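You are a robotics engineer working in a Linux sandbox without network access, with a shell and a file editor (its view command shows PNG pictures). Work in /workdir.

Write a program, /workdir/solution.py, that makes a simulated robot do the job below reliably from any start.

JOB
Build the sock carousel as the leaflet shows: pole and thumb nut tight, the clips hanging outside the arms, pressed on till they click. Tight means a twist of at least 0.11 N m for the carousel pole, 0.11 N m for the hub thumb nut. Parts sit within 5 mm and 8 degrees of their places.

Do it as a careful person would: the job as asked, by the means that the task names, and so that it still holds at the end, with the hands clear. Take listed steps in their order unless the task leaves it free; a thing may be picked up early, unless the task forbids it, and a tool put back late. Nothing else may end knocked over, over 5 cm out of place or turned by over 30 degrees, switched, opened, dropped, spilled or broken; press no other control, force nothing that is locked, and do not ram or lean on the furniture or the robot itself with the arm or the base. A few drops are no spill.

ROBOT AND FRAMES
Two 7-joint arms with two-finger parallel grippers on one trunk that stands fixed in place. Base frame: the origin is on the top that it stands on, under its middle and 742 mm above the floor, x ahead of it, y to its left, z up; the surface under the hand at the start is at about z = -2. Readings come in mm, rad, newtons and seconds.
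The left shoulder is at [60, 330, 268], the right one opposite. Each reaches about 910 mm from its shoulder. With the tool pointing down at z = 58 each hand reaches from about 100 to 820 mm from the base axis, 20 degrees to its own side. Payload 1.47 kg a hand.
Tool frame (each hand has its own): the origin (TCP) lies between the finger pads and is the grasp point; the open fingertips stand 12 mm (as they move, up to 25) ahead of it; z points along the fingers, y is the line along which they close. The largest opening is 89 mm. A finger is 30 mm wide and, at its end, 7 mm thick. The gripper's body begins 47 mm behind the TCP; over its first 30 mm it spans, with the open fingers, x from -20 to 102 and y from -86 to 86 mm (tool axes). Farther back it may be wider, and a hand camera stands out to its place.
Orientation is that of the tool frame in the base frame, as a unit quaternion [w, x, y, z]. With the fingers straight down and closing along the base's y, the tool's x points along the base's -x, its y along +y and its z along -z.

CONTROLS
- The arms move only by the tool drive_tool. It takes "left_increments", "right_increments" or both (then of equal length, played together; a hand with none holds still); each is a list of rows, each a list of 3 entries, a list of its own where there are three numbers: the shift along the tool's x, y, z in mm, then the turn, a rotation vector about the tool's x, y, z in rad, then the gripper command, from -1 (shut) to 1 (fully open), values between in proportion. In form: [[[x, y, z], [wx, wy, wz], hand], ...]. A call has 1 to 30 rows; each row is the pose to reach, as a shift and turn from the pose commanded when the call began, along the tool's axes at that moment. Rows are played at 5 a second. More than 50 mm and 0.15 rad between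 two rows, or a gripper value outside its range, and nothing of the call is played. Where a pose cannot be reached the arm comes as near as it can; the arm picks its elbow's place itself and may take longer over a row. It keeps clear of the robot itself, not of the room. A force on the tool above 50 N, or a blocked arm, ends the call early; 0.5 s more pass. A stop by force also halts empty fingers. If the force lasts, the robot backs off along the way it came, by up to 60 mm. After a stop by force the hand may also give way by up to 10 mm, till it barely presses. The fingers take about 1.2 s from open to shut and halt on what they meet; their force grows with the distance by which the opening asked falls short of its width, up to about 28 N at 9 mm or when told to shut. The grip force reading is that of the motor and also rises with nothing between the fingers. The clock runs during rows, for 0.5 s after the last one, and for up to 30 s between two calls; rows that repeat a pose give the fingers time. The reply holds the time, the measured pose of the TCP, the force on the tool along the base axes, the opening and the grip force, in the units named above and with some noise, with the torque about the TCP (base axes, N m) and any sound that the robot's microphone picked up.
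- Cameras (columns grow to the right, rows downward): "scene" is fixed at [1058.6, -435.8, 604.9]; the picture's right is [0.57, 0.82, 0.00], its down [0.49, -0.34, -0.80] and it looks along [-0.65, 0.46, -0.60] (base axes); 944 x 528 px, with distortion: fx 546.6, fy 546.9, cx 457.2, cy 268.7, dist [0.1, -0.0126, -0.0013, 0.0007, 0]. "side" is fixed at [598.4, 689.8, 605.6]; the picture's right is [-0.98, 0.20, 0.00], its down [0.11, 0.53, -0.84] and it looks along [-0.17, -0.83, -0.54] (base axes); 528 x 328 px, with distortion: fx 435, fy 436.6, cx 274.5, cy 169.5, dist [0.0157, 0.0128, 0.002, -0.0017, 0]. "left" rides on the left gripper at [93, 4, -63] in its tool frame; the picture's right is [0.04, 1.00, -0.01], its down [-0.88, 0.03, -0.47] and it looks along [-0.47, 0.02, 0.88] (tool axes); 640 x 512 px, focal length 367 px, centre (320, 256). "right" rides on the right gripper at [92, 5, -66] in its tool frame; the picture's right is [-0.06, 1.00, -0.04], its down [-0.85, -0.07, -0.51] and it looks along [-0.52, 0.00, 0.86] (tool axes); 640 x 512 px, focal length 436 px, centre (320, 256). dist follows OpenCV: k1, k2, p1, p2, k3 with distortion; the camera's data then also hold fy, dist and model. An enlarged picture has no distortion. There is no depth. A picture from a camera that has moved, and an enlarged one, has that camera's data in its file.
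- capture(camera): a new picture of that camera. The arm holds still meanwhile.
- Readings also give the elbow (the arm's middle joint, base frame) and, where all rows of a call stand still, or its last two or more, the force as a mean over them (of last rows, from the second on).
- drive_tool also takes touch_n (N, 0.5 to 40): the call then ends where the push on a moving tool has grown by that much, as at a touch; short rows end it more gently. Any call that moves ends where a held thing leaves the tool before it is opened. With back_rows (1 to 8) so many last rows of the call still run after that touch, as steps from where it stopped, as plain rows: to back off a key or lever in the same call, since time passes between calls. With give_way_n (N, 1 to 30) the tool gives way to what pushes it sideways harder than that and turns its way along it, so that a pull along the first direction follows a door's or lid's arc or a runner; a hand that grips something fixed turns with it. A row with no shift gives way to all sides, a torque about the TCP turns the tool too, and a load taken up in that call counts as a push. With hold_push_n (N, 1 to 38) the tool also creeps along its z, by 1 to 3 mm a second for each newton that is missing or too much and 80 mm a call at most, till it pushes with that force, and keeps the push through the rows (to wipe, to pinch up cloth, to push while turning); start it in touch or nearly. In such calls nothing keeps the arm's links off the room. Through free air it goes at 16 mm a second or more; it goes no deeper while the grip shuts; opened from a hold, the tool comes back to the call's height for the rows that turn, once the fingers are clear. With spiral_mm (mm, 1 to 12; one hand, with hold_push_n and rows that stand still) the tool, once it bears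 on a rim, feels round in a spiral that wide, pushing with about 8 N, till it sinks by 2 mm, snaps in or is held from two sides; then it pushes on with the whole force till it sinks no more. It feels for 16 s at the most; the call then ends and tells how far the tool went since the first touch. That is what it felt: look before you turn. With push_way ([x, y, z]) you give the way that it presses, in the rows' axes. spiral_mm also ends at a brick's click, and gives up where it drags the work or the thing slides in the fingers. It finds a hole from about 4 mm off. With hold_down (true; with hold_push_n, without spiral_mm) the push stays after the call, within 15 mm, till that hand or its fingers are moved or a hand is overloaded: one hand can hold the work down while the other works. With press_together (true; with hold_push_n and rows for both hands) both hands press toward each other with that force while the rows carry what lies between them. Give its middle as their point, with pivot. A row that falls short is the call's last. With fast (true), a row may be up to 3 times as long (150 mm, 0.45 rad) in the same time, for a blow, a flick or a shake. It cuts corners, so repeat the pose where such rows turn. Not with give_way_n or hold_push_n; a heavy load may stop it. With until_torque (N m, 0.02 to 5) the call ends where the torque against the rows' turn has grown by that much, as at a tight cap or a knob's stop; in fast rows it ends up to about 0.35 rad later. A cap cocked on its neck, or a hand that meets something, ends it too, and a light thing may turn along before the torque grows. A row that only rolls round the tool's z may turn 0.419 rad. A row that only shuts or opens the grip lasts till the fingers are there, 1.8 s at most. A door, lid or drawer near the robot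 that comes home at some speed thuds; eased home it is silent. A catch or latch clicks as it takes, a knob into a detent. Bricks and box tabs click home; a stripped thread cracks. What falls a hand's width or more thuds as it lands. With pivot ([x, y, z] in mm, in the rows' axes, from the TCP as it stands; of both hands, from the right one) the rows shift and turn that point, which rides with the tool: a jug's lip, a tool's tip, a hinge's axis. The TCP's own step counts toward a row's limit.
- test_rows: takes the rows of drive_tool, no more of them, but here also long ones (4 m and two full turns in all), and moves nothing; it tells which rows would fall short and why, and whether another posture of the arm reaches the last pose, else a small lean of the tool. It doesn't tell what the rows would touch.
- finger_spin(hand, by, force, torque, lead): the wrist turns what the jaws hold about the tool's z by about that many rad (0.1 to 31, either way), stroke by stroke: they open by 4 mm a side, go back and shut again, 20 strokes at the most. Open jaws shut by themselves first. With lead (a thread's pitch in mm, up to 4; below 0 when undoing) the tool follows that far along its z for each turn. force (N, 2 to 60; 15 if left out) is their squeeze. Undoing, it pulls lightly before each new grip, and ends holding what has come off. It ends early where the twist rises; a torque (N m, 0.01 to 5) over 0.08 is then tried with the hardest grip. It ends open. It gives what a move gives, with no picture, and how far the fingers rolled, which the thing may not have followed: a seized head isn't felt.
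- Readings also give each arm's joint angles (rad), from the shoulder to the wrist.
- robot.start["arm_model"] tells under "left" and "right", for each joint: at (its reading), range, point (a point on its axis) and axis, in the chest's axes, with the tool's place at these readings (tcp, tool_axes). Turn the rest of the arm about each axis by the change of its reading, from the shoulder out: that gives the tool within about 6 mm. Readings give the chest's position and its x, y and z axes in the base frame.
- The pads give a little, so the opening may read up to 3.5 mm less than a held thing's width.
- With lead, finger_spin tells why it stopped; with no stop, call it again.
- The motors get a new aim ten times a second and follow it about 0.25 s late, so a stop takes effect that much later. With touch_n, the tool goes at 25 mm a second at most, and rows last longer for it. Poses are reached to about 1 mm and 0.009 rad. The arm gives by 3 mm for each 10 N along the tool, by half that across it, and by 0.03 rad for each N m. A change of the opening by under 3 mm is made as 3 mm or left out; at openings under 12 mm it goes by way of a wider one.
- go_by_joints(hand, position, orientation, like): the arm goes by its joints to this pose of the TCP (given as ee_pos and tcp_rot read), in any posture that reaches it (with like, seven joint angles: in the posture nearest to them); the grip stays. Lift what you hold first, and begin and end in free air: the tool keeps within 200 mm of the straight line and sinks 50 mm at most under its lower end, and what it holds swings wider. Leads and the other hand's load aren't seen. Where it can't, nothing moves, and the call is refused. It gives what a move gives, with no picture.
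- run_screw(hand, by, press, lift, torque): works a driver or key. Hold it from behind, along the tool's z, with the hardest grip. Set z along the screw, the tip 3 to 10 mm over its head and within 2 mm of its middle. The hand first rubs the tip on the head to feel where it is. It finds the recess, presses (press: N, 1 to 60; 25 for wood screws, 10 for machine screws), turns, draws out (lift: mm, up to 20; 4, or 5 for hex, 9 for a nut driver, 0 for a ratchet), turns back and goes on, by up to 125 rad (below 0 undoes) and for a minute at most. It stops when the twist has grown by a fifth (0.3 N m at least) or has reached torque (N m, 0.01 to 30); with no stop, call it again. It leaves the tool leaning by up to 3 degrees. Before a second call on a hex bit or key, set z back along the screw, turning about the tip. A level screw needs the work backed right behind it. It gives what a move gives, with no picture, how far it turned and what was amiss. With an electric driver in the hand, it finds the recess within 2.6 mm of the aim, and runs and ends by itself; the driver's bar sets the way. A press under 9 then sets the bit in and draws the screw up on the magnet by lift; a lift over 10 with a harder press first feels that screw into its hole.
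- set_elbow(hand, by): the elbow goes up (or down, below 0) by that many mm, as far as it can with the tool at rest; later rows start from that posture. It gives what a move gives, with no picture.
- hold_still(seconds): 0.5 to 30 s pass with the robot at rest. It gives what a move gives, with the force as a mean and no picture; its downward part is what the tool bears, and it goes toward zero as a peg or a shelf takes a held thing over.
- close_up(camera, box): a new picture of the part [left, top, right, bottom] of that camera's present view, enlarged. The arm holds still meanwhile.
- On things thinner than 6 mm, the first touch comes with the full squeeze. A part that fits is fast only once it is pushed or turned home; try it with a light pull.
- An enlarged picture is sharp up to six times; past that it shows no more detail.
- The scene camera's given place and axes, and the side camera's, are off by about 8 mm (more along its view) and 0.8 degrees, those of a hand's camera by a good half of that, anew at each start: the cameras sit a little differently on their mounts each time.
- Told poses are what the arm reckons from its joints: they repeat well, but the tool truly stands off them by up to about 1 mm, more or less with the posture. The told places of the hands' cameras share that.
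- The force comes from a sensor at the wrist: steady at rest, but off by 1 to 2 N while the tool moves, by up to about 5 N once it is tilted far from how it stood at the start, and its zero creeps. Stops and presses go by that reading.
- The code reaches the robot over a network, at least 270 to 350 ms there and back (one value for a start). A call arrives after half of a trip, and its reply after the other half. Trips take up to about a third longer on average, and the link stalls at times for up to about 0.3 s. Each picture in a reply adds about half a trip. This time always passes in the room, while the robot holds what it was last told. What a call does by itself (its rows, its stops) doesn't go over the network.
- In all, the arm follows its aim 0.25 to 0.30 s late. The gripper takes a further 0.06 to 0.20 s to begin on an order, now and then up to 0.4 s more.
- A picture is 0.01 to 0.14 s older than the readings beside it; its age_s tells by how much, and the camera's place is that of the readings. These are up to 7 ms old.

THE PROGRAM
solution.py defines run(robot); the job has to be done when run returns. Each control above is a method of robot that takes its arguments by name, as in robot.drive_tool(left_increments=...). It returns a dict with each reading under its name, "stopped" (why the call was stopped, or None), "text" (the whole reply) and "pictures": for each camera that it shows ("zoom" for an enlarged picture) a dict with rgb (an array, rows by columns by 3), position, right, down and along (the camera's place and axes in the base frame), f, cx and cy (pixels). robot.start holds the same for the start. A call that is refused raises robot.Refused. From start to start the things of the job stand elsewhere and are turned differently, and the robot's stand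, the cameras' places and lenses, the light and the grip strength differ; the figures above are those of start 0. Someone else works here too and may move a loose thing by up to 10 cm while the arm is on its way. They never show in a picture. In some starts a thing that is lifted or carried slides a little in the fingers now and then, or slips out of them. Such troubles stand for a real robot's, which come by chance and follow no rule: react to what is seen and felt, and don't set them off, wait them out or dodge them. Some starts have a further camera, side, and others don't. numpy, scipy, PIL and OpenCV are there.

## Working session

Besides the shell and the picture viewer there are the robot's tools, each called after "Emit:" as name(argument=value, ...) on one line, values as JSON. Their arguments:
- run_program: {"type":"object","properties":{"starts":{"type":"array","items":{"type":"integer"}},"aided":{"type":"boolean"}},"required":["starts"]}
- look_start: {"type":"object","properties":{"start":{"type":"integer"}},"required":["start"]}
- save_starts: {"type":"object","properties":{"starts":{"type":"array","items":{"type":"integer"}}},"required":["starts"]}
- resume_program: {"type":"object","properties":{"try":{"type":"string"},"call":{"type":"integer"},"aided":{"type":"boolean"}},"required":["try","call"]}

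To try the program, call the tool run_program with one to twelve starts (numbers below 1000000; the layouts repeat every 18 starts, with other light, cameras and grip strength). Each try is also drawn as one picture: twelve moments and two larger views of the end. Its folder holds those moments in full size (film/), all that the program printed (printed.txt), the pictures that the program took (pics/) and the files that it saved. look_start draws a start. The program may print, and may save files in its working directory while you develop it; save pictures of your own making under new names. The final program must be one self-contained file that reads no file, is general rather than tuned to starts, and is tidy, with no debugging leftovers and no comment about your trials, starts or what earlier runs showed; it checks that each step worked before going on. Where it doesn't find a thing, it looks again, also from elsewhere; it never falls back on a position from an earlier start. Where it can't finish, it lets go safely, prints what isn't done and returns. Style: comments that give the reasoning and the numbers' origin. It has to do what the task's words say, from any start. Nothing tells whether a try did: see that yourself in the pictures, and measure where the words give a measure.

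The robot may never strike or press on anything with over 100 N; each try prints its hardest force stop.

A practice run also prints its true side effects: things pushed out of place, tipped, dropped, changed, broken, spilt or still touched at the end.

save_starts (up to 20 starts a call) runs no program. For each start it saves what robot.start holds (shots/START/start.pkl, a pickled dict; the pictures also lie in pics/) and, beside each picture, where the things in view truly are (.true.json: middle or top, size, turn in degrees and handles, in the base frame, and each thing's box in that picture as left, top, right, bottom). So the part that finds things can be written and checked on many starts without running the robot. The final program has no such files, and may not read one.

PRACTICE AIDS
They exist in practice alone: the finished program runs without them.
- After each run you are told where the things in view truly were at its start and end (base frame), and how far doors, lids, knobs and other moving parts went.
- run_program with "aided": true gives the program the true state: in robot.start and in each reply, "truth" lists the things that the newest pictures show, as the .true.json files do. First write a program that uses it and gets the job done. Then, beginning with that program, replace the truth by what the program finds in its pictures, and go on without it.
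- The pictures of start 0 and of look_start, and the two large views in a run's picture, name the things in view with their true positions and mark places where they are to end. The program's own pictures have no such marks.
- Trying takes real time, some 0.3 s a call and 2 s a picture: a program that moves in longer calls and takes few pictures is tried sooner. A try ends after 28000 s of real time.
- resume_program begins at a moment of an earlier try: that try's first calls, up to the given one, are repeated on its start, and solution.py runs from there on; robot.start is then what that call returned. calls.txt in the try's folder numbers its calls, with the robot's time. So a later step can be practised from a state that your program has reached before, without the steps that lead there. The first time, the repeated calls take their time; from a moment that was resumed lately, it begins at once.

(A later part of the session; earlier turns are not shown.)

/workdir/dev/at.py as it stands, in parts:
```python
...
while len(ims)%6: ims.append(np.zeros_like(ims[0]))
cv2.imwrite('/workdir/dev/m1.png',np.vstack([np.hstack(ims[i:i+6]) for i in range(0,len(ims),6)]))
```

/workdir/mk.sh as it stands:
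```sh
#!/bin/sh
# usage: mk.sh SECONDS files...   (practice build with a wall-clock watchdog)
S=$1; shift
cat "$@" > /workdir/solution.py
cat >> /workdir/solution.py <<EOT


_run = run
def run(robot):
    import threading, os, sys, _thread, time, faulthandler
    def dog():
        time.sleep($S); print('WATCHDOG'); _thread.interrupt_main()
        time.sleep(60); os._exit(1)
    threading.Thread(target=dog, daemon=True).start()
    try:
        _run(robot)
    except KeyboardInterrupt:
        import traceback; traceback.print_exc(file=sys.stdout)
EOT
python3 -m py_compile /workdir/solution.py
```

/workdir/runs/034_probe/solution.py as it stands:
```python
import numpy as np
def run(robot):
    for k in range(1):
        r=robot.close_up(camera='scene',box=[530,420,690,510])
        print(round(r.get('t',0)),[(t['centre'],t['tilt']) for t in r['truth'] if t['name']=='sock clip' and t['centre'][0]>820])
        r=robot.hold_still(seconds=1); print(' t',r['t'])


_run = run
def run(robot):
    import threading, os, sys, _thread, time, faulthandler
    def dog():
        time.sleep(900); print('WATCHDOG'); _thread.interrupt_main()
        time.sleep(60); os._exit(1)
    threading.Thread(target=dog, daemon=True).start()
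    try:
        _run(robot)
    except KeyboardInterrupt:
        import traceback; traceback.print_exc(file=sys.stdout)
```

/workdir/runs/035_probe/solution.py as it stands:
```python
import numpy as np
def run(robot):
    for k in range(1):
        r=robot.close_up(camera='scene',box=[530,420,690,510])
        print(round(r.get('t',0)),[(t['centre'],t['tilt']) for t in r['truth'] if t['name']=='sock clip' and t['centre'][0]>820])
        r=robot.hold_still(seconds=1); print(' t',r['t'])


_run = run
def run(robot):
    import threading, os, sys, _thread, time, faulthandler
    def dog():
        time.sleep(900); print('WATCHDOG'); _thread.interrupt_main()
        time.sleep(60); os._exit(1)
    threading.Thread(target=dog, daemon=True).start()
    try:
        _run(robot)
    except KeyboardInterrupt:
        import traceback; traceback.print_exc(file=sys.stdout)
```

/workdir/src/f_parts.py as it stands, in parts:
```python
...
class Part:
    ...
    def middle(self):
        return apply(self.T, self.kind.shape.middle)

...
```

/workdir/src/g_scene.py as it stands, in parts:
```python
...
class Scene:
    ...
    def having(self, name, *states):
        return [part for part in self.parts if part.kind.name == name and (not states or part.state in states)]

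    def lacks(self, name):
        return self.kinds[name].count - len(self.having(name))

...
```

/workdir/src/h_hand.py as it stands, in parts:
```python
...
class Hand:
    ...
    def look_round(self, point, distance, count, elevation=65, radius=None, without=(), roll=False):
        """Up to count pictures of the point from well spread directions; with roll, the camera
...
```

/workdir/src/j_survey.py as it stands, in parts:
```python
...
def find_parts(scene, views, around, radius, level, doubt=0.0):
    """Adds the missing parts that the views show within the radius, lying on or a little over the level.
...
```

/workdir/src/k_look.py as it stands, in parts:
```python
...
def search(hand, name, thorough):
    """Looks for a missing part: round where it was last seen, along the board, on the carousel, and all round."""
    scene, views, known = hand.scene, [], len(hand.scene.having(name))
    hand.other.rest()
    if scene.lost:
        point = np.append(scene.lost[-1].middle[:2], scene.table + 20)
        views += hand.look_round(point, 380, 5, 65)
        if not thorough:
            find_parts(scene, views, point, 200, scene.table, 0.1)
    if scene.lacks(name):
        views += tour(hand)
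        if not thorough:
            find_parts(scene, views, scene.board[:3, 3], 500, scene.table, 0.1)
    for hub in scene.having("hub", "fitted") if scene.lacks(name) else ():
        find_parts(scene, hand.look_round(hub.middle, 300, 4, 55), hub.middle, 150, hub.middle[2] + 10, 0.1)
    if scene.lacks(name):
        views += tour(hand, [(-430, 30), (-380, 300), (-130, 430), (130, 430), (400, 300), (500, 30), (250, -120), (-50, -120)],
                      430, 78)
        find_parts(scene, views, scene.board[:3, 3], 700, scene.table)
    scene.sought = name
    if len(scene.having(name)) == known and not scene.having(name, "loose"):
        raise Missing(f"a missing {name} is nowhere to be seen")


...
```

```bash
cd /workdir && cat > /tmp/ed7.py <<'EOF'
import sys; sys.path.insert(0,'/workdir/dev'); from sub import *
blk='''    for hub in scene.having("hub", "fitted") if scene.lacks(name) else ():
        find_parts(scene, hand.look_round(hub.middle, 300, 4, 55), hub.middle, 150, hub.middle[2] + 10, 0.1)
'''
sub('k_look',blk,'')
sub('k_look','    scene.sought = name\n',blk+'    scene.sought = name\n')
sub('k_look','along the board, on the carousel, and all round.','along the board, all round, and on the carousel.')
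EOF
./py /tmp/ed7.py; grep -c "truth" src/*.py | grep -v ":0"; cp -r src dev/src_bak7; ./mk.sh 7000 src/*_*.py dev/note.py exp/real.py; cat src/*_*.py | grep -v '^ *note(' > /tmp/final.py; python3 -m py_compile /tmp/final.py; python3 -m pyflakes /tmp/final.py 2>&1 | head; cat exp/real.py | head -40
```

```text
python3.13: No module named pyflakes
import time
_build=build; _survey=survey; _add=add_part
DEV['dir']=''
def NOTE(x):
    with open('log.txt','a') as f: f.write(x+'\n')
_print=print
def print(*a):
    x=' '.join(map(str,a)); NOTE(x+' c%d'%DEV['calls'])
    if x.startswith('Setback') and 'hand' in DEV:
        import pickle; pickle.dump(([],'base',np.eye(4),STATE(DEV['hand'])),open('lookc%d.pkl'%DEV['calls'],'wb'))
    if x[0]!=' ': _print(x[:110].replace('Setback: ',''))
def survey(hand):
    DEV['hand']=hand; DEV['t0']=time.time(); DEV['hand']=_survey(hand); return DEV['hand']
_call=Hand.call
def call(self,control,**k):
    r=_call(self,control,**k); DEV['t']=r['t']
    if r['stopped'] and control!='finger_spin': print('  STOP',control,r['stopped'],self.T[:3,3].round(),self.force)
    if r.get('heard'): print('  HEARD',r['heard'])
    return r
Hand.call=call
def CLOCK(): return 't %d real %d'%(DEV['t'],time.time()-DEV['t0'])
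_LOOK=LOOK; _init=Hand.__init__
class Spy:
    def __init__(s,r): s.r=r; DEV['calls']=0
    def __getattr__(s,n):
        f=getattr(s.r,n)
        if n in('start','Refused'): return f
        def g(**k):
            try: r=f(**k)
            except s.r.Refused as e:
                NOTE('  REFUSED %s %s'%(n,str(e)[:150])); raise
            DEV['calls']+=1
            if n in('capture','close_up'): DEV['truth']=r.get('truth')
            return r
        return g
NAMES={'arm hub':'hub','hub cover':'cover','carousel arm':'arm','carousel pole':'pole','hub thumb nut':'nut','sock clip':'clip'}
def LOOK(views,kind,T):
    m=apply(T,kind.shape.middle); tr=[t for t in DEV.get('truth') or [] if NAMES.get(t['name'])==kind.name]; x=''
    if tr: t=min(tr,key=lambda t:norm(m-t['centre'])); x=' E%s %d/%d'%(np.round(m-t['centre'],1),np.arccos(np.clip(T[2,2],-1,1))/DEG+.5,t['tilt'])
    x+=''.join(' yaw%d'%t['yaw'] for t in DEV.get('truth') or [] if t['name']=='arm hub' and kind.name in('arm','clip','nut'))
```

Emit:
run_program(starts=[139,140,141,142,143,145,146,147,148,152,153,154], aided=true)

```text
start 139: the program ran to its end; ended at 2586 s after 1334 calls; force stops 0; side effects: none; picture: runs/038_start139/film.png
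truly, at the start (base frame, mm): arm hub middle [372.0, -313.0, 15.0], turned -60.0 degrees; hub cover middle [374.0, -157.0, 11.0], turned 83.0 degrees; carousel arm middle [193.0, -238.0, 17.0], turned 177.0 degrees; carousel arm middle [177.0, -313.0, 9.0], turned -62.0 degrees; carousel arm middle [178.0, -140.0, 11.0], turned 104.0 degrees; carousel arm middle [278.0, -215.0, 24.0], turned 169.0 degrees; carousel arm middle [277.0, -179.0, 24.0], turned 171.0 degrees; carousel arm middle [272.0, -142.0, 24.0], turned 173.0 degrees; carousel pole middle [731.0, -146.0, 21.0], turned 90.0 degrees; hub thumb nut middle [905.0, -359.0, 2.0], turned -109.0 degrees; sock clip middle [646.0, -309.0, 34.0], turned -101.0 degrees; sock clip middle [682.0, -307.0, 34.0], turned -97.0 degrees; sock clip middle [722.0, -304.0, 34.0], turned -88.0 degrees; sock clip middle [752.0, -305.0, 34.0], turned -72.0 degrees; sock clip middle [783.0, -314.0, 32.0], turned -90.0 degrees; sock clip middle [835.0, -299.0, 35.0], turned -101.0 degrees
truly, at the end (base frame, mm): arm hub middle [512.0, -250.0, 204.0], turned -172.0 degrees; hub cover middle [512.0, -250.0, 229.0], turned -99.0 degrees; carousel arm middle [474.0, -202.0, 215.0], turned 128.0 degrees; carousel arm middle [573.0, -241.0, 215.0], turned 8.0 degrees; carousel arm middle [451.0, -258.0, 215.0], turned -172.0 degrees; carousel arm middle [488.0, -306.0, 215.0], turned -113.0 degrees; carousel arm middle [534.0, -193.0, 215.0], turned 69.0 degrees; carousel arm middle [550.0, -298.0, 215.0], turned -52.0 degrees; carousel pole middle [512.0, -250.0, 138.0], turned 158.0 degrees; hub thumb nut middle [512.0, -250.0, 242.0], turned -38.0 degrees; sock clip middle [552.0, -147.0, 208.0], turned 69.0 degrees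; sock clip middle [468.0, -351.0, 208.0], turned -114.0 degrees; sock clip middle [443.0, -164.0, 208.0], turned 130.0 degrees; sock clip middle [580.0, -337.0, 208.0], turned -53.0 degrees; sock clip middle [403.0, -265.0, 208.0], turned -171.0 degrees; sock clip middle [621.0, -235.0, 208.0], turned 8.0 degrees
something is in the way of the pole.
the fingers did not get the arm.
the fingers did not get the arm.
the fingers did not get the arm.
the fingers did not get the arm.
The carousel is built.

start 140: the program ran to its end; ended at 2585 s after 1318 calls; force stops 0; side effects: none; picture: runs/038_start140/film.png
truly, at the start (base frame, mm): arm hub middle [358.0, -320.0, 10.0], turned 164.0 degrees; hub cover middle [379.0, -233.0, 7.0], turned 117.0 degrees; carousel arm middle [199.0, -85.0, -1.0], turned 160.0 degrees; carousel arm middle [428.0, -400.0, 7.0], turned -20.0 degrees; carousel arm middle [267.0, -277.0, 20.0], turned -171.0 degrees; carousel arm middle [237.0, -223.0, 19.0], turned 169.0 degrees; carousel arm middle [264.0, -199.0, 20.0], turned 173.0 degrees; carousel arm middle [251.0, -155.0, 19.0], turned 175.0 degrees; carousel pole middle [730.0, -228.0, 17.0], turned 83.0 degrees; hub thumb nut middle [865.0, -383.0, -3.0], turned 111.0 degrees; sock clip middle [627.0, -371.0, 30.0], turned -109.0 degrees; sock clip middle [665.0, -373.0, 30.0], turned -100.0 degrees; sock clip middle [692.0, -376.0, 30.0], turned -97.0 degrees; sock clip middle [729.0, -381.0, 30.0], turned -97.0 degrees; sock clip middle [765.0, -385.0, 30.0], turned -97.0 degrees; sock clip middle [794.0, -405.0, 28.0], turned -94.0 degrees
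truly, at the end (base frame, mm): arm hub middle [500.0, -306.0, 201.0], turned 162.0 degrees; hub cover middle [500.0, -305.0, 226.0], turned 137.0 degrees; carousel arm middle [453.0, -347.0, 212.0], turned -139.0 degrees; carousel arm middle [441.0, -286.0, 212.0], turned 162.0 degrees; carousel arm middle [546.0, -265.0, 212.0], turned 42.0 degrees; carousel arm middle [487.0, -245.0, 212.0], turned 102.0 degrees; carousel arm middle [558.0, -326.0, 212.0], turned -19.0 degrees; carousel arm middle [512.0, -367.0, 212.0], turned -79.0 degrees; carousel pole middle [500.0, -306.0, 134.0], turned 53.0 degrees; hub thumb nut middle [500.0, -306.0, 239.0], turned 69.0 degrees; sock clip middle [477.0, -198.0, 205.0], turned 103.0 degrees; sock clip middle [417.0, -379.0, 205.0], turned -140.0 degrees; sock clip middle [395.0, -271.0, 205.0], turned 162.0 degrees; sock clip middle [605.0, -342.0, 205.0], turned -19.0 degrees; sock clip middle [583.0, -232.0, 205.0], turned 42.0 degrees; sock clip middle [521.0, -415.0, 205.0], turned -79.0 degrees
the clip slipped out of the fingers.
the clip is not on its pin.
the clip is not on its pin.
The carousel is built.

start 141: the program ran to its end; ended at 1196 s after 602 calls; force stops 0; side effects: wj hub on the floor; wj cover on the floor; wj arm0 on the floor; wj arm1 on the floor; wj sock clip1 on the floor; wj sock clip2 on the floor; picture: runs/038_start141/film.png
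truly, at the start (base frame, mm): arm hub middle [389.0, -232.0, 14.0], turned 123.0 degrees; hub cover middle [391.0, -95.0, 10.0], turned -10.0 degrees; carousel arm middle [263.0, -231.0, 23.0], turned -161.0 degrees; carousel arm middle [292.0, -67.0, 10.0], turned 14.0 degrees; carousel arm middle [172.0, -73.0, 3.0], turned -171.0 degrees; carousel arm middle [276.0, -195.0, 24.0], turned -165.0 degrees; carousel arm middle [267.0, -141.0, 24.0], turned -173.0 degrees; carousel arm middle [252.0, -100.0, 24.0], turned 12.0 degrees; carousel pole middle [720.0, -4.0, 21.0], turned 103.0 degrees; hub thumb nut middle [699.0, 44.0, 3.0], turned -54.0 degrees; sock clip middle [661.0, -177.0, 34.0], turned -77.0 degrees; sock clip middle [699.0, -186.0, 33.0], turned -86.0 degrees; sock clip middle [734.0, -171.0, 33.0], turned -84.0 degrees; sock clip middle [772.0, -152.0, 34.0], turned -77.0 degrees; sock clip middle [805.0, -153.0, 33.0], turned -75.0 degrees; sock clip middle [840.0, -155.0, 32.0], turned -91.0 degrees
truly, at the end (base frame, mm): arm hub middle [413.0, -612.0, -737.0], turned 143.0 degrees; hub cover middle [330.0, -617.0, -741.0], turned 6.0 degrees; carousel arm middle [-41.0, -1008.0, -741.0], turned 18.0 degrees; carousel arm middle [404.0, -675.0, -718.0], turned -100.0 degrees; carousel arm middle [172.0, -72.0, 3.0], turned -172.0 degrees; carousel arm middle [212.0, -245.0, -741.0], turned 103.0 degrees; carousel arm middle [453.0, -303.0, -741.0], turned 69.0 degrees; carousel arm middle [295.0, -137.0, 25.0], turned -61.0 degrees; carousel pole middle [565.0, -175.0, 148.0], turned 44.0 degrees; hub thumb nut middle [699.0, 42.0, 1.0], turned -57.0 degrees; sock clip middle [689.0, -173.0, 40.0], turned -80.0 degrees; sock clip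 middle [700.0, -408.0, -740.0], turned 121.0 degrees; sock clip middle [397.0, -452.0, -740.0], turned -171.0 degrees; sock clip middle [800.0, -154.0, 40.0], turned -81.0 degrees; sock clip middle [768.0, -396.0, -740.0], turned 156.0 degrees; sock clip middle [1111.0, -682.0, -740.0], turned 132.0 degrees
the fingers missed the arm.
the arm is not on its seat.
the arm has been moved.
the arm slipped out of the fingers.
the carousel is not as it was.
the carousel is not as it was.
the carousel is not as it was.
the carousel is not as it was.
the carousel is not as it was.
the carousel is not as it was.
the carousel is not as it was.
the carousel is not as it was.
the carousel is not as it was.
Not finished: the carousel is not as it was. Not fitted: arm, arm, arm, arm, arm, arm, cover, nut, clip, clip,

start 142: the program ran to its end; ended at 2243 s after 1171 calls; force stops 0; side effects: none; picture: runs/038_start142/film.png
truly, at the start (base frame, mm): arm hub middle [388.0, -298.0, 17.0], turned -82.0 degrees; hub cover middle [384.0, -175.0, 13.0], turned 99.0 degrees; carousel arm middle [320.0, -381.0, 13.0], turned -177.0 degrees; carousel arm middle [173.0, -152.0, 13.0], turned -78.0 degrees; carousel arm middle [235.0, -83.0, 5.0], turned 84.0 degrees; carousel arm middle [270.0, -242.0, 26.0], turned -174.0 degrees; carousel arm middle [274.0, -208.0, 26.0], turned 178.0 degrees; carousel arm middle [345.0, -145.0, 13.0], turned -84.0 degrees; carousel pole middle [741.0, -121.0, 24.0], turned 96.0 degrees; hub thumb nut middle [504.0, -132.0, 14.0], turned -76.0 degrees; sock clip middle [662.0, -287.0, 37.0], turned -84.0 degrees; sock clip middle [693.0, -296.0, 36.0], turned -94.0 degrees; sock clip middle [737.0, -279.0, 37.0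], turned -84.0 degrees; sock clip middle [773.0, -285.0, 36.0], turned -89.0 degrees; sock clip middle [813.0, -271.0, 37.0], turned -84.0 degrees; sock clip middle [851.0, -267.0, 37.0], turned -84.0 degrees
truly, at the end (base frame, mm): arm hub middle [528.0, -254.0, 213.0], turned -123.0 degrees; hub cover middle [528.0, -254.0, 239.0], turned -133.0 degrees; carousel arm middle [557.0, -310.0, 224.0], turned -62.0 degrees; carousel arm middle [562.0, -200.0, 224.0], turned 58.0 degrees; carousel arm middle [498.0, -197.0, 224.0], turned 118.0 degrees; carousel arm middle [591.0, -257.0, 224.0], turned -3.0 degrees; carousel arm middle [492.0, -306.0, 224.0], turned -124.0 degrees; carousel arm middle [464.0, -251.0, 224.0], turned 178.0 degrees; carousel pole middle [528.0, -254.0, 144.0], turned 111.0 degrees; hub thumb nut middle [528.0, -254.0, 252.0], turned -97.0 degrees; sock clip middle [641.0, -259.0, 217.0], turned -3.0 degrees; sock clip middle [474.0, -153.0, 217.0], turned 119.0 degrees; sock clip middle [464.0, -348.0, 217.0], turned -126.0 degrees; sock clip middle [580.0, -355.0, 217.0], turned -65.0 degrees; sock clip middle [413.0, -249.0, 217.0], turned 179.0 degrees; sock clip middle [589.0, -157.0, 217.0], turned 58.0 degrees
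the arm can no longer go on.
The carousel is built.

start 143: the program ran to its end; ended at 2095 s after 1169 calls; force stops 0; side effects: none; picture: runs/038_start143/film.png
truly, at the start (base frame, mm): arm hub middle [379.0, -344.0, 19.0], turned -86.0 degrees; hub cover middle [375.0, -227.0, 15.0], turned 137.0 degrees; carousel arm middle [312.0, -423.0, 15.0], turned -3.0 degrees; carousel arm middle [187.0, -147.0, 12.0], turned -137.0 degrees; carousel arm middle [261.0, -319.0, 28.0], turned 0.0 degrees; carousel arm middle [271.0, -274.0, 28.0], turned 178.0 degrees; carousel arm middle [261.0, -239.0, 28.0], turned -180.0 degrees; carousel arm middle [261.0, -199.0, 28.0], turned -180.0 degrees; carousel pole middle [740.0, -209.0, 26.0], turned 90.0 degrees; hub thumb nut middle [703.0, -316.0, 16.0], turned -38.0 degrees; sock clip middle [644.0, -366.0, 39.0], turned -90.0 degrees; sock clip middle [686.0, -379.0, 38.0], turned -81.0 degrees; sock clip middle [720.0, -365.0, 39.0], turned -90.0 degrees; sock clip middle [756.0, -374.0, 38.0], turned -78.0 degrees; sock clip middle [793.0, -374.0, 38.0], turned -86.0 degrees; sock clip middle [834.0, -365.0, 39.0], turned -90.0 degrees
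truly, at the end (base frame, mm): arm hub middle [515.0, -319.0, 214.0], turned -99.0 degrees; hub cover middle [515.0, -318.0, 240.0], turned 149.0 degrees; carousel arm middle [456.0, -341.0, 226.0], turned -159.0 degrees; carousel arm middle [575.0, -296.0, 225.0], turned 21.0 degrees; carousel arm middle [525.0, -256.0, 225.0], turned 81.0 degrees; carousel arm middle [466.0, -279.0, 226.0], turned 141.0 degrees; carousel arm middle [505.0, -381.0, 225.0], turned -99.0 degrees; carousel arm middle [565.0, -358.0, 225.0], turned -39.0 degrees; carousel pole middle [515.0, -318.0, 146.0], turned 44.0 degrees; hub thumb nut middle [515.0, -318.0, 253.0], turned -19.0 degrees; sock clip middle [427.0, -247.0, 219.0], turned 140.0 degrees; sock clip middle [497.0, -431.0, 218.0], turned -100.0 degrees; sock clip middle [533.0, -206.0, 218.0], turned 82.0 degrees; sock clip middle [604.0, -390.0, 218.0], turned -40.0 degrees; sock clip middle [409.0, -359.0, 219.0], turned -159.0 degrees; sock clip middle [622.0, -278.0, 218.0], turned 21.0 degrees
The carousel is built.

start 145: the program ran to its end; ended at 2428 s after 1350 calls; force stops 0; side effects: none; picture: runs/038_start145/film.png
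truly, at the start (base frame, mm): arm hub middle [362.0, -226.0, 14.0], turned -77.0 degrees; hub cover middle [356.0, -327.0, 10.0], turned 125.0 degrees; carousel arm middle [210.0, -386.0, 8.0], turned 26.0 degrees; carousel arm middle [433.0, -395.0, 0.0], turned 8.0 degrees; carousel arm middle [168.0, -305.0, 10.0], turned 111.0 degrees; carousel arm middle [258.0, -242.0, 23.0], turned 174.0 degrees; carousel arm middle [250.0, -202.0, 23.0], turned -176.0 degrees; carousel arm middle [249.0, -174.0, 23.0], turned 179.0 degrees; carousel pole middle [703.0, -170.0, 20.0], turned 91.0 degrees; hub thumb nut middle [403.0, -123.0, 3.0], turned 165.0 degrees; sock clip middle [614.0, -321.0, 33.0], turned -89.0 degrees; sock clip middle [650.0, -321.0, 33.0], turned -89.0 degrees; sock clip middle [686.0, -320.0, 33.0], turned -89.0 degrees; sock clip middle [725.0, -332.0, 32.0], turned -109.0 degrees; sock clip middle [766.0, -331.0, 32.0], turned -101.0 degrees; sock clip middle [795.0, -318.0, 33.0], turned -87.0 degrees
truly, at the end (base frame, mm): arm hub middle [488.0, -278.0, 201.0], turned 122.0 degrees; hub cover middle [488.0, -279.0, 225.0], turned -50.0 degrees; carousel arm middle [549.0, -276.0, 212.0], turned 2.0 degrees; carousel arm middle [459.0, -332.0, 211.0], turned -119.0 degrees; carousel arm middle [456.0, -227.0, 212.0], turned 123.0 degrees; carousel arm middle [428.0, -280.0, 212.0], turned -178.0 degrees; carousel arm middle [517.0, -225.0, 212.0], turned 62.0 degrees; carousel arm middle [519.0, -330.0, 212.0], turned -60.0 degrees; carousel pole middle [489.0, -278.0, 135.0], turned 3.0 degrees; hub thumb nut middle [489.0, -278.0, 238.0], turned 64.0 degrees; sock clip middle [597.0, -275.0, 205.0], turned 0.0 degrees; sock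 clip middle [436.0, -374.0, 205.0], turned -119.0 degrees; sock clip middle [430.0, -187.0, 205.0], turned 124.0 degrees; sock clip middle [543.0, -372.0, 205.0], turned -61.0 degrees; sock clip middle [380.0, -281.0, 205.0], turned -178.0 degrees; sock clip middle [540.0, -183.0, 205.0], turned 62.0 degrees
the arm has been moved.
the fingers did not get the arm.
The carousel is built.

start 146: the program ran to its end; ended at 2368 s after 1234 calls; force stops 0; side effects: none; picture: runs/038_start146/film.png
truly, at the start (base frame, mm): arm hub middle [406.0, -392.0, 19.0], turned -126.0 degrees; hub cover middle [408.0, -255.0, 15.0], turned -14.0 degrees; carousel arm middle [357.0, -412.0, 15.0], turned 87.0 degrees; carousel arm middle [418.0, -196.0, 8.0], turned 178.0 degrees; carousel arm middle [281.0, -128.0, 8.0], turned -103.0 degrees; carousel arm middle [305.0, -294.0, 15.0], turned -97.0 degrees; carousel arm middle [299.0, -260.0, 29.0], turned -175.0 degrees; carousel arm middle [297.0, -228.0, 29.0], turned -3.0 degrees; carousel pole middle [762.0, -264.0, 26.0], turned 87.0 degrees; hub thumb nut middle [717.0, -332.0, 17.0], turned 152.0 degrees; sock clip middle [645.0, -411.0, 39.0], turned -90.0 degrees; sock clip middle [697.0, -412.0, 39.0], turned -93.0 degrees; sock clip middle [732.0, -423.0, 38.0], turned -84.0 degrees; sock clip middle [770.0, -416.0, 39.0], turned -93.0 degrees; sock clip middle [807.0, -418.0, 39.0], turned -93.0 degrees; sock clip middle [844.0, -420.0, 39.0], turned -93.0 degrees
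truly, at the end (base frame, mm): arm hub middle [538.0, -358.0, 209.0], turned 39.0 degrees; hub cover middle [537.0, -358.0, 234.0], turned 154.0 degrees; carousel arm middle [480.0, -336.0, 220.0], turned 160.0 degrees; carousel arm middle [548.0, -418.0, 220.0], turned -81.0 degrees; carousel arm middle [585.0, -319.0, 220.0], turned 39.0 degrees; carousel arm middle [528.0, -297.0, 220.0], turned 99.0 degrees; carousel arm middle [595.0, -379.0, 220.0], turned -21.0 degrees; carousel arm middle [490.0, -396.0, 220.0], turned -141.0 degrees; carousel pole middle [537.0, -358.0, 143.0], turned -129.0 degrees; hub thumb nut middle [537.0, -358.0, 247.0], turned -51.0 degrees; sock clip middle [520.0, -249.0, 213.0], turned 100.0 degrees; sock clip middle [555.0, -467.0, 213.0], turned -82.0 degrees; sock clip middle [451.0, -427.0, 213.0], turned -143.0 degrees; sock clip middle [434.0, -319.0, 213.0], turned 159.0 degrees; sock clip middle [641.0, -397.0, 213.0], turned -21.0 degrees; sock clip middle [623.0, -288.0, 213.0], turned 39.0 degrees
the fingers did not get the arm.
the fingers did not get the arm.
the fingers did not get the arm.
The carousel is built.

start 147: the program ran to its end; ended at 2437 s after 1285 calls; force stops 0; side effects: none; picture: runs/038_start147/film.png
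truly, at the start (base frame, mm): arm hub middle [394.0, -343.0, 11.0], turned 173.0 degrees; hub cover middle [412.0, -255.0, 7.0], turned 64.0 degrees; carousel arm middle [150.0, -277.0, -1.0], turned -85.0 degrees; carousel arm middle [256.0, -349.0, 19.0], turned -109.0 degrees; carousel arm middle [402.0, -403.0, 7.0], turned -179.0 degrees; carousel arm middle [268.0, -276.0, 21.0], turned 3.0 degrees; carousel arm middle [266.0, -236.0, 21.0], turned -177.0 degrees; carousel arm middle [265.0, -205.0, 21.0], turned -176.0 degrees; carousel pole middle [740.0, -179.0, 18.0], turned 93.0 degrees; hub thumb nut middle [587.0, -150.0, 9.0], turned -92.0 degrees; sock clip middle [641.0, -348.0, 31.0], turned -74.0 degrees; sock clip middle [671.0, -348.0, 31.0], turned -89.0 degrees; sock clip middle [730.0, -351.0, 30.0], turned -78.0 degrees; sock clip middle [767.0, -333.0, 32.0], turned -87.0 degrees; sock clip middle [803.0, -346.0, 31.0], turned -80.0 degrees; sock clip middle [833.0, -330.0, 32.0], turned -86.0 degrees
truly, at the end (base frame, mm): arm hub middle [523.0, -301.0, 206.0], turned 32.0 degrees; hub cover middle [523.0, -301.0, 231.0], turned 57.0 degrees; carousel arm middle [520.0, -238.0, 217.0], turned 93.0 degrees; carousel arm middle [469.0, -333.0, 217.0], turned -149.0 degrees; carousel arm middle [578.0, -332.0, 217.0], turned -29.0 degrees; carousel arm middle [468.0, -271.0, 217.0], turned 152.0 degrees; carousel arm middle [524.0, -364.0, 217.0], turned -89.0 degrees; carousel arm middle [577.0, -268.0, 217.0], turned 32.0 degrees; carousel pole middle [523.0, -301.0, 138.0], turned -63.0 degrees; hub thumb nut middle [523.0, -301.0, 245.0], turned -58.0 degrees; sock clip middle [619.0, -242.0, 210.0], turned 32.0 degrees; sock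 clip middle [423.0, -248.0, 210.0], turned 151.0 degrees; sock clip middle [518.0, -188.0, 210.0], turned 94.0 degrees; sock clip middle [525.0, -414.0, 210.0], turned -91.0 degrees; sock clip middle [426.0, -358.0, 210.0], turned -150.0 degrees; sock clip middle [621.0, -356.0, 210.0], turned -30.0 degrees
the fingers did not get the arm.
the arm slipped out of the fingers.
The carousel is built.

start 148: the program ran to its end; ended at 2205 s after 1221 calls; force stops 0; side effects: none; picture: runs/038_start148/film.png
truly, at the start (base frame, mm): arm hub middle [404.0, -275.0, 12.0], turned 55.0 degrees; hub cover middle [375.0, -171.0, 8.0], turned 140.0 degrees; carousel arm middle [324.0, -329.0, 8.0], turned -102.0 degrees; carousel arm middle [236.0, -290.0, 21.0], turned -164.0 degrees; carousel arm middle [269.0, -253.0, 21.0], turned -178.0 degrees; carousel arm middle [267.0, -215.0, 21.0], turned 3.0 degrees; carousel arm middle [279.0, -164.0, 21.0], turned -170.0 degrees; carousel arm middle [272.0, -145.0, 8.0], turned -116.0 degrees; carousel pole middle [710.0, -136.0, 17.0], turned -70.0 degrees; hub thumb nut middle [567.0, -105.0, 10.0], turned 166.0 degrees; sock clip middle [628.0, -301.0, 29.0], turned -111.0 degrees; sock clip middle [669.0, -298.0, 29.0], turned -86.0 degrees; sock clip middle [696.0, -282.0, 31.0], turned -88.0 degrees; sock clip middle [732.0, -281.0, 31.0], turned -88.0 degrees; sock clip middle [767.0, -280.0, 31.0], turned -88.0 degrees; sock clip middle [815.0, -278.0, 31.0], turned -73.0 degrees
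truly, at the end (base frame, mm): arm hub middle [505.0, -246.0, 193.0], turned 142.0 degrees; hub cover middle [505.0, -246.0, 217.0], turned -93.0 degrees; carousel arm middle [514.0, -187.0, 204.0], turned 82.0 degrees; carousel arm middle [451.0, -268.0, 204.0], turned -158.0 degrees; carousel arm middle [551.0, -282.0, 204.0], turned -38.0 degrees; carousel arm middle [560.0, -224.0, 204.0], turned 21.0 degrees; carousel arm middle [496.0, -304.0, 204.0], turned -99.0 degrees; carousel arm middle [459.0, -209.0, 204.0], turned 141.0 degrees; carousel pole middle [505.0, -245.0, 130.0], turned 55.0 degrees; hub thumb nut middle [505.0, -245.0, 230.0], turned -180.0 degrees; sock clip middle [520.0, -141.0, 197.0], turned 83.0 degrees; sock clip middle [489.0, -350.0, 198.0], turned -99.0 degrees; sock clip middle [407.0, -285.0, 198.0], turned -158.0 degrees; sock clip middle [588.0, -311.0, 197.0], turned -39.0 degrees; sock clip middle [423.0, -180.0, 198.0], turned 142.0 degrees; sock clip middle [603.0, -207.0, 197.0], turned 21.0 degrees
there is no free way for the arm.
The carousel is built.

start 152: the program ran to its end; ended at 2275 s after 1309 calls; force stops 0; side effects: none; picture: runs/038_start152/film.png
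truly, at the start (base frame, mm): arm hub middle [358.0, -399.0, 18.0], turned 94.0 degrees; hub cover middle [378.0, -267.0, 14.0], turned -109.0 degrees; carousel arm middle [281.0, -375.0, 27.0], turned -156.0 degrees; carousel arm middle [212.0, -137.0, 4.0], turned 103.0 degrees; carousel arm middle [226.0, -318.0, 26.0], turned 158.0 degrees; carousel arm middle [259.0, -289.0, 27.0], turned 176.0 degrees; carousel arm middle [253.0, -261.0, 27.0], turned 175.0 degrees; carousel arm middle [252.0, -217.0, 27.0], turned 176.0 degrees; carousel pole middle [701.0, -259.0, 25.0], turned 86.0 degrees; hub thumb nut middle [848.0, -428.0, 5.0], turned 164.0 degrees; sock clip middle [598.0, -413.0, 36.0], turned -91.0 degrees; sock clip middle [636.0, -402.0, 37.0], turned -94.0 degrees; sock clip middle [685.0, -407.0, 37.0], turned -91.0 degrees; sock clip middle [716.0, -418.0, 36.0], turned -89.0 degrees; sock clip middle [743.0, -410.0, 37.0], turned -94.0 degrees; sock clip middle [770.0, -420.0, 36.0], turned -94.0 degrees
truly, at the end (base frame, mm): arm hub middle [484.0, -345.0, 202.0], turned 83.0 degrees; hub cover middle [484.0, -344.0, 226.0], turned -166.0 degrees; carousel arm middle [539.0, -321.0, 212.0], turned 23.0 degrees; carousel arm middle [429.0, -368.0, 212.0], turned -158.0 degrees; carousel arm middle [491.0, -285.0, 212.0], turned 83.0 degrees; carousel arm middle [476.0, -404.0, 212.0], turned -98.0 degrees; carousel arm middle [436.0, -309.0, 212.0], turned 143.0 degrees; carousel arm middle [532.0, -381.0, 212.0], turned -37.0 degrees; carousel pole middle [484.0, -345.0, 138.0], turned -47.0 degrees; hub thumb nut middle [484.0, -345.0, 239.0], turned 1.0 degrees; sock clip middle [470.0, -451.0, 206.0], turned -99.0 degrees;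 sock clip middle [385.0, -386.0, 206.0], turned -158.0 degrees; sock clip middle [496.0, -238.0, 206.0], turned 84.0 degrees; sock clip middle [398.0, -280.0, 206.0], turned 144.0 degrees; sock clip middle [582.0, -303.0, 206.0], turned 23.0 degrees; sock clip middle [569.0, -409.0, 206.0], turned -37.0 degrees
something is in the way of the pole.
something is in the way of the pole.
The carousel is built.

start 153: the program ran to its end; ended at 2156 s after 1162 calls; force stops 0; side effects: none; picture: runs/038_start153/film.png
truly, at the start (base frame, mm): arm hub middle [427.0, -324.0, 16.0], turned 103.0 degrees; hub cover middle [430.0, -178.0, 13.0], turned 158.0 degrees; carousel arm middle [367.0, -368.0, 10.0], turned 170.0 degrees; carousel arm middle [209.0, -318.0, 10.0], turned -32.0 degrees; carousel arm middle [257.0, -70.0, 5.0], turned 74.0 degrees; carousel arm middle [314.0, -231.0, 25.0], turned 1.0 degrees; carousel arm middle [318.0, -188.0, 25.0], turned -171.0 degrees; carousel arm middle [312.0, -155.0, 25.0], turned 2.0 degrees; carousel pole middle [768.0, -156.0, 23.0], turned 91.0 degrees; hub thumb nut middle [761.0, -360.0, 14.0], turned 123.0 degrees; sock clip middle [679.0, -307.0, 36.0], turned -89.0 degrees; sock clip middle [720.0, -315.0, 35.0], turned -98.0 degrees; sock clip middle [751.0, -305.0, 36.0], turned -89.0 degrees; sock clip middle [797.0, -314.0, 35.0], turned -84.0 degrees; sock clip middle [825.0, -320.0, 34.0], turned -79.0 degrees; sock clip middle [859.0, -303.0, 36.0], turned -89.0 degrees
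truly, at the end (base frame, mm): arm hub middle [556.0, -263.0, 202.0], turned -115.0 degrees; hub cover middle [556.0, -264.0, 226.0], turned -47.0 degrees; carousel arm middle [590.0, -313.0, 213.0], turned -55.0 degrees; carousel arm middle [496.0, -269.0, 213.0], turned -175.0 degrees; carousel arm middle [520.0, -215.0, 213.0], turned 127.0 degrees; carousel arm middle [616.0, -258.0, 212.0], turned 5.0 degrees; carousel arm middle [581.0, -209.0, 213.0], turned 65.0 degrees; carousel arm middle [530.0, -318.0, 212.0], turned -115.0 degrees; carousel pole middle [556.0, -264.0, 137.0], turned 156.0 degrees; hub thumb nut middle [556.0, -264.0, 239.0], turned -126.0 degrees; sock clip middle [602.0, -166.0, 206.0], turned 65.0 degrees; sock clip middle [492.0, -177.0, 206.0], turned 127.0 degrees; sock clip middle [618.0, -352.0, 206.0], turned -56.0 degrees; sock clip middle [510.0, -361.0, 206.0], turned -117.0 degrees; sock clip middle [663.0, -254.0, 206.0], turned 6.0 degrees; sock clip middle [448.0, -273.0, 206.0], turned -175.0 degrees
The carousel is built.

start 154: the program ran to its end; ended at 1797 s after 954 calls; force stops 0; side effects: none; picture: runs/038_start154/film.png
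truly, at the start (base frame, mm): arm hub middle [417.0, -365.0, 13.0], turned 68.0 degrees; hub cover middle [300.0, -265.0, 9.0], turned 177.0 degrees; carousel arm middle [190.0, -462.0, 16.0], turned 43.0 degrees; carousel arm middle [264.0, -507.0, 9.0], turned -41.0 degrees; carousel arm middle [342.0, -483.0, 9.0], turned -29.0 degrees; carousel arm middle [268.0, -407.0, 22.0], turned -125.0 degrees; carousel arm middle [242.0, -370.0, 22.0], turned 42.0 degrees; carousel arm middle [198.0, -351.0, 22.0], turned -124.0 degrees; carousel pole middle [479.0, 7.0, 20.0], turned 145.0 degrees; hub thumb nut middle [545.0, -27.0, 11.0], turned -124.0 degrees; sock clip middle [549.0, -155.0, 33.0], turned -35.0 degrees; sock clip middle [575.0, -134.0, 32.0], turned -27.0 degrees; sock clip middle [590.0, -95.0, 33.0], turned -35.0 degrees; sock clip middle [620.0, -65.0, 32.0], turned -19.0 degrees; sock clip middle [644.0, -30.0, 32.0], turned -37.0 degrees; sock clip middle [670.0, -6.0, 32.0], turned -26.0 degrees
truly, at the end (base frame, mm): arm hub middle [578.0, 149.0, 23.0], turned 94.0 degrees; hub cover middle [300.0, -265.0, 9.0], turned 177.0 degrees; carousel arm middle [574.0, 209.0, 10.0], turned 93.0 degrees; carousel arm middle [342.0, -483.0, 9.0], turned -29.0 degrees; carousel arm middle [629.0, 115.0, 14.0], turned -36.0 degrees; carousel arm middle [524.0, 176.0, 12.0], turned 152.0 degrees; carousel arm middle [580.0, 86.0, 16.0], turned -86.0 degrees; carousel pole middle [440.0, -230.0, 135.0], turned -47.0 degrees; hub thumb nut middle [545.0, -27.0, 11.0], turned -124.0 degrees; sock clip middle [549.0, -155.0, 33.0], turned -35.0 degrees; sock clip middle [574.0, -134.0, 32.0], turned -28.0 degrees; sock clip middle [591.0, -95.0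, 33.0], turned -35.0 degrees; sock clip middle [627.0, -72.0, 31.0], turned -35.0 degrees; sock clip middle [652.0, -37.0, 30.0], turned -35.0 degrees; sock clip middle [747.0, 46.0, 0.0], turned 169.0 degrees; yellow t-shirt middle [409.0, 385.0, 21.0], its own corners (two of the hem, then the upper outer ends) [[450.0, 335.0, -5.0], [477.0, 422.0, -5.0], [467.0, 462.0, -6.0], [398.0, 293.0, -6.0]], the middle of its top edge [339.0, 460.0, -5.0], 20% lying open
the arm is not on its seat.
the carousel has been moved.
the base is not to be seen.
the carousel is not as it was.
the carousel is not as it was.
the carousel is not as it was.
the carousel is not as it was.
the carousel is not as it was.
the carousel is not as it was.
the carousel is not as it was.
the carousel is not as it was.
the carousel is not as it was.
the carousel is not as it was.
Not finished: the carousel is not as it was. Not fitted: arm, arm, cover, nut, clip, clip, clip, clip, clip, c
```

```bash
cd /workdir; n=$(grep -n "== done hub" runs/038_start141/log.txt | cut -d: -f1); sed -n "$n,\$p" runs/038_start141/log.txt | cut -c1-200 | head -90
```

```text
== done hub t 480 real 1172
inspect arm 3 0.83 moved 0.33 0.01 [292.0 -66.2 10.3] up 0.01 #20 c234 E[0.  0.8 0.3] 90/90 yaw102
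seize arm right cost 2.86 grasp [69.4 25.5 5.0] [-0.0 -1.0 0.0] [1.0 -0.0 0.0] w 9.93 tool z [0.0 -0.0 -1.0]
  still there 0.84 85 [0.3 0.5 0.3]
  shut [-0.1 0.6 -0.0] gap 10.1 [0.3 0.0 -0.7]
  carried in [-183.0 141.0 91.8]
  hold arm 1 0 0.64 18 [0.1 -0.2 0.1] 0.06 slid 0.64 18 [4.1 -0.0 -1.9] 1.57
  held 0.64 [0.1 -0.2 0.1] 0.06 #21 c242 E[-0.5  0.3 -0.1] 90/90 yaw102
put arm 0.24 tool z [-0.7 0.7 -0.0] q [-0.2 0.8 -0.0 1.4 0.9 2.3 2.2]
  turn 0.00 6.14
  refit [-0.0 -0.0 -0.0] [-0.0 0.0 -0.1] (0.71 0.89 0.89)
  hold arm 3 1 0.71 51 [-0.2 0.8 0.4] 0.15 slid 0.70 53 [-0.2 0.9 0.3] 0.13
  held 0.69 [-0.2 1.1 0.3] 0.20 #22 c249 E[ 0.  -0.5 -0.4] 0/1 yaw102
  turn 0.00 6.14
  refit [-0.0 0.0 -0.0] [-0.0 0.0 0.0] (0.48 0.89 0.89)
  hold arm 3 1 0.70 53 [-0.2 -0.1 -0.7] 0.34 slid 0.72 49 [-0.2 -0.0 -0.7] 0.34
  held 0.75 [-0.2 -0.1 -0.7] 0.35 #23 c253 E[0.1 0.3 0.3] 0/1 yaw102
    . 17.5 [0.0 0.0 0.0] [0.0 0.0]
    . 14.0 [0.7 0.3 0.4] [-0.4 -1.3]
    . 11.9 [0.1 0.2 2.2] [-0.2 -0.6]
    . 10.1 [-0.3 -0.8 4.3] [-0.3 -0.3]
    . 7.72 [-0.9 -1.2 6.3] [-0.4 -0.4]
    . 6.32 [-1.2 -1.2 7.7] [-0.5 -0.4]
    . 6.02 [0.3 0.3 7.7] [-0.7 -0.6]
    . 5.12 [-0.4 -1.1 8.5] [-0.6 -0.6]
    . 3.82 [0.3 -0.8 9.8] [-0.9 -0.9]
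    . -2.68 [0.3 -0.8 9.8] [0.0 0.0]
  try (0 0) H 4.32 of 15.9 [0.3 -0.8 9.8] at [0.9 -0.2] 
  set arm H 4.32 [0.3 -0.8 9.8] 
  REFUSED go_by_joints it found no way there; nothing moved
    . 11.1 [0.0 0.0 0.0] [0.0 0.0]
    . 9.40 [-0.9 0.0 1.2] [-0.3 0.4]
    . 6.30 [-0.9 -0.3 0.8] [-0.1 0.2]
    . 3.40 [-1.1 -0.2 0.9] [-0.3 -0.1]
    . 0.50 [-1.2 0.1 0.8] [-0.7 -0.4]
    . -3.00 [-0.4 -0.7 0.8] [-1.3 -0.3]
  pressed arm H -11.0 [-0.4 -0.7 0.8] 
Setback: the fingers missed the arm. c280
  turn 16.0 1.94
  refit [-0.2 -0.1 -0.3] [-0.2 -0.4 0.2] (0.37 0.39 0.50)
  turn 2.00 4.92
  refit [0.0 0.0 -0.1] [-0.0 0.1 -0.3] (0.36 0.39 0.49)
  seat arm set 0.12 H 16.4 aside 0.39 angle 0.85 #24 c286 E[ 10.3 -27.2 -62.6] 1/68 yaw122
Setback: the arm is not on its seat. c286
  turn -28.0 0.29
  refit [-0.1 0.2 -0.2] [-0.1 -0.1 -0.3] (0.42 0.40 0.40)
  turn 2.00 4.92
  refit [-0.0 0.0 -0.0] [-0.1 -0.1 -2.1] (0.43 0.40 0.40)
  refit [0.0 -0.0 -0.0] [0.0 -0.0 -0.0] (0.19)
  watcher [-0.2 0.1 0.2] 0.19 #25 c293 E[ 0.  -0.2 -0.1] 0/0
  refit [0.0 -0.0 0.0] [-0.0 0.0 0.0] (0.23)
  watcher [-0.0 0.5 -0.0] 0.23 #26 c294 E[ 0.  -0.2 -0.1] 0/0
  REFUSED go_by_joints it found no way there; nothing moved
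found arm 0.54 [-131.6 262.8 0.6] -0.07
inspect arm 3 0.85 moved 0.56 0.01 [252.0 -100.4 23.5] up 1.00 #27 c392 E[-0.  -0.4 -0.5] 1/0 yaw167
seize arm right cost 1.31 grasp [21.8 0.0 26.7] [-0.3 0.0 -1.0] [1.0 0.0 -0.3] w 11.9 tool z [-0.3 -0.1 -1.0]
  still there 0.17 69 [0.1 -0.3 -0.1]
Setback: the arm has been moved. c395
  turn 0.00 6.14
  refit [0.1 -0.2 0.1] [-0.1 -0.0 -0.7] (0.40 0.43 0.41)
  turn 2.00 4.91
  refit [-0.0 -0.0 0.0] [-0.2 -0.0 -2.2] (0.40 0.42 0.40)
  refit [0.0 0.0 -0.0] [0.0 0.0 -0.0] (0.18)
  watcher [-0.2 -0.1 0.1] 0.18 #28 c402 E[ 0.1 -0.4  0.1] 0/0
  refit [-0.0 -0.0 -0.0] [-0.0 0.0 0.0] (0.22)
  watcher [0.0 0.4 0.0] 0.22 #29 c403 E[ 0.1 -0.4  0.1] 0/0
inspect arm 3 0.75 moved 0.89 0.25 [253.3 -112.6 23.7] up 1.00 #30 c409 E[ 0.3  0.4 -0.3] 0/0 yaw103
seize arm right cost 1.42 grasp [22.2 0.0 28.2] [-0.3 0.0 -1.0] [-1.0 0.0 0.3] w 11.9 tool z [-0.3 0.0 -1.0]
  still there 0.60 70 [-0.3 -0.0 0.4]
  shut [-0.6 -0.3 0.2] gap 12.1 [0.9 -0.1 -0.6]
  HEARD thud, thud c416
  carried in [-278.3 111.3 100.5]
  hold arm 1 0 0.24 37 [0.0 -0.0 0.0] 0.02 slid 0.48 21 [-12.1 -0.2 6.2] 24.6
  held 0.24 [0.0 -0.0 0.0] 0.02 #31 c417 E[ 0.1 -1.1  2.7] 0/11 yaw105
put arm 0.30 tool z [-0.2 0.1 -1.0] q [0.2 0.3 0.0 1.5 0.2 1.5 -2.5]
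  HEARD thud c418
Setback: the arm slipped out of the fingers. c419
  turn 0.00 0.04
  refit [0.4 -0.1 -0.1] [-0.2 -0.2 1.2] (0.06 0.04 0.05)
  turn 2.00 1.45
  refit [1.2 -0.4 -0.2] [-0.3 0.1 -0.8] (0.06 0.05 0.06)
base 0.63 [563.5 -162.6 10.4]
  turn -20.0 0.28
  refit [-0.3 0.9 0.8] [0.1 0.1 -1.9] (0.24 0.22 0.20)
  turn -2.00 4.92
  refit [0.1 0.7 0.6] [0.1 0.1 0.6] (0.29 0.21 0.25)
Setback: the carousel is not as it was. c439
  turn 28.0 0.29
  refit [-0.5 0.2 0.5] [0.1 -0.1 0.8] (0.17 0.17 0.13)
  turn 4.00 0.91
```

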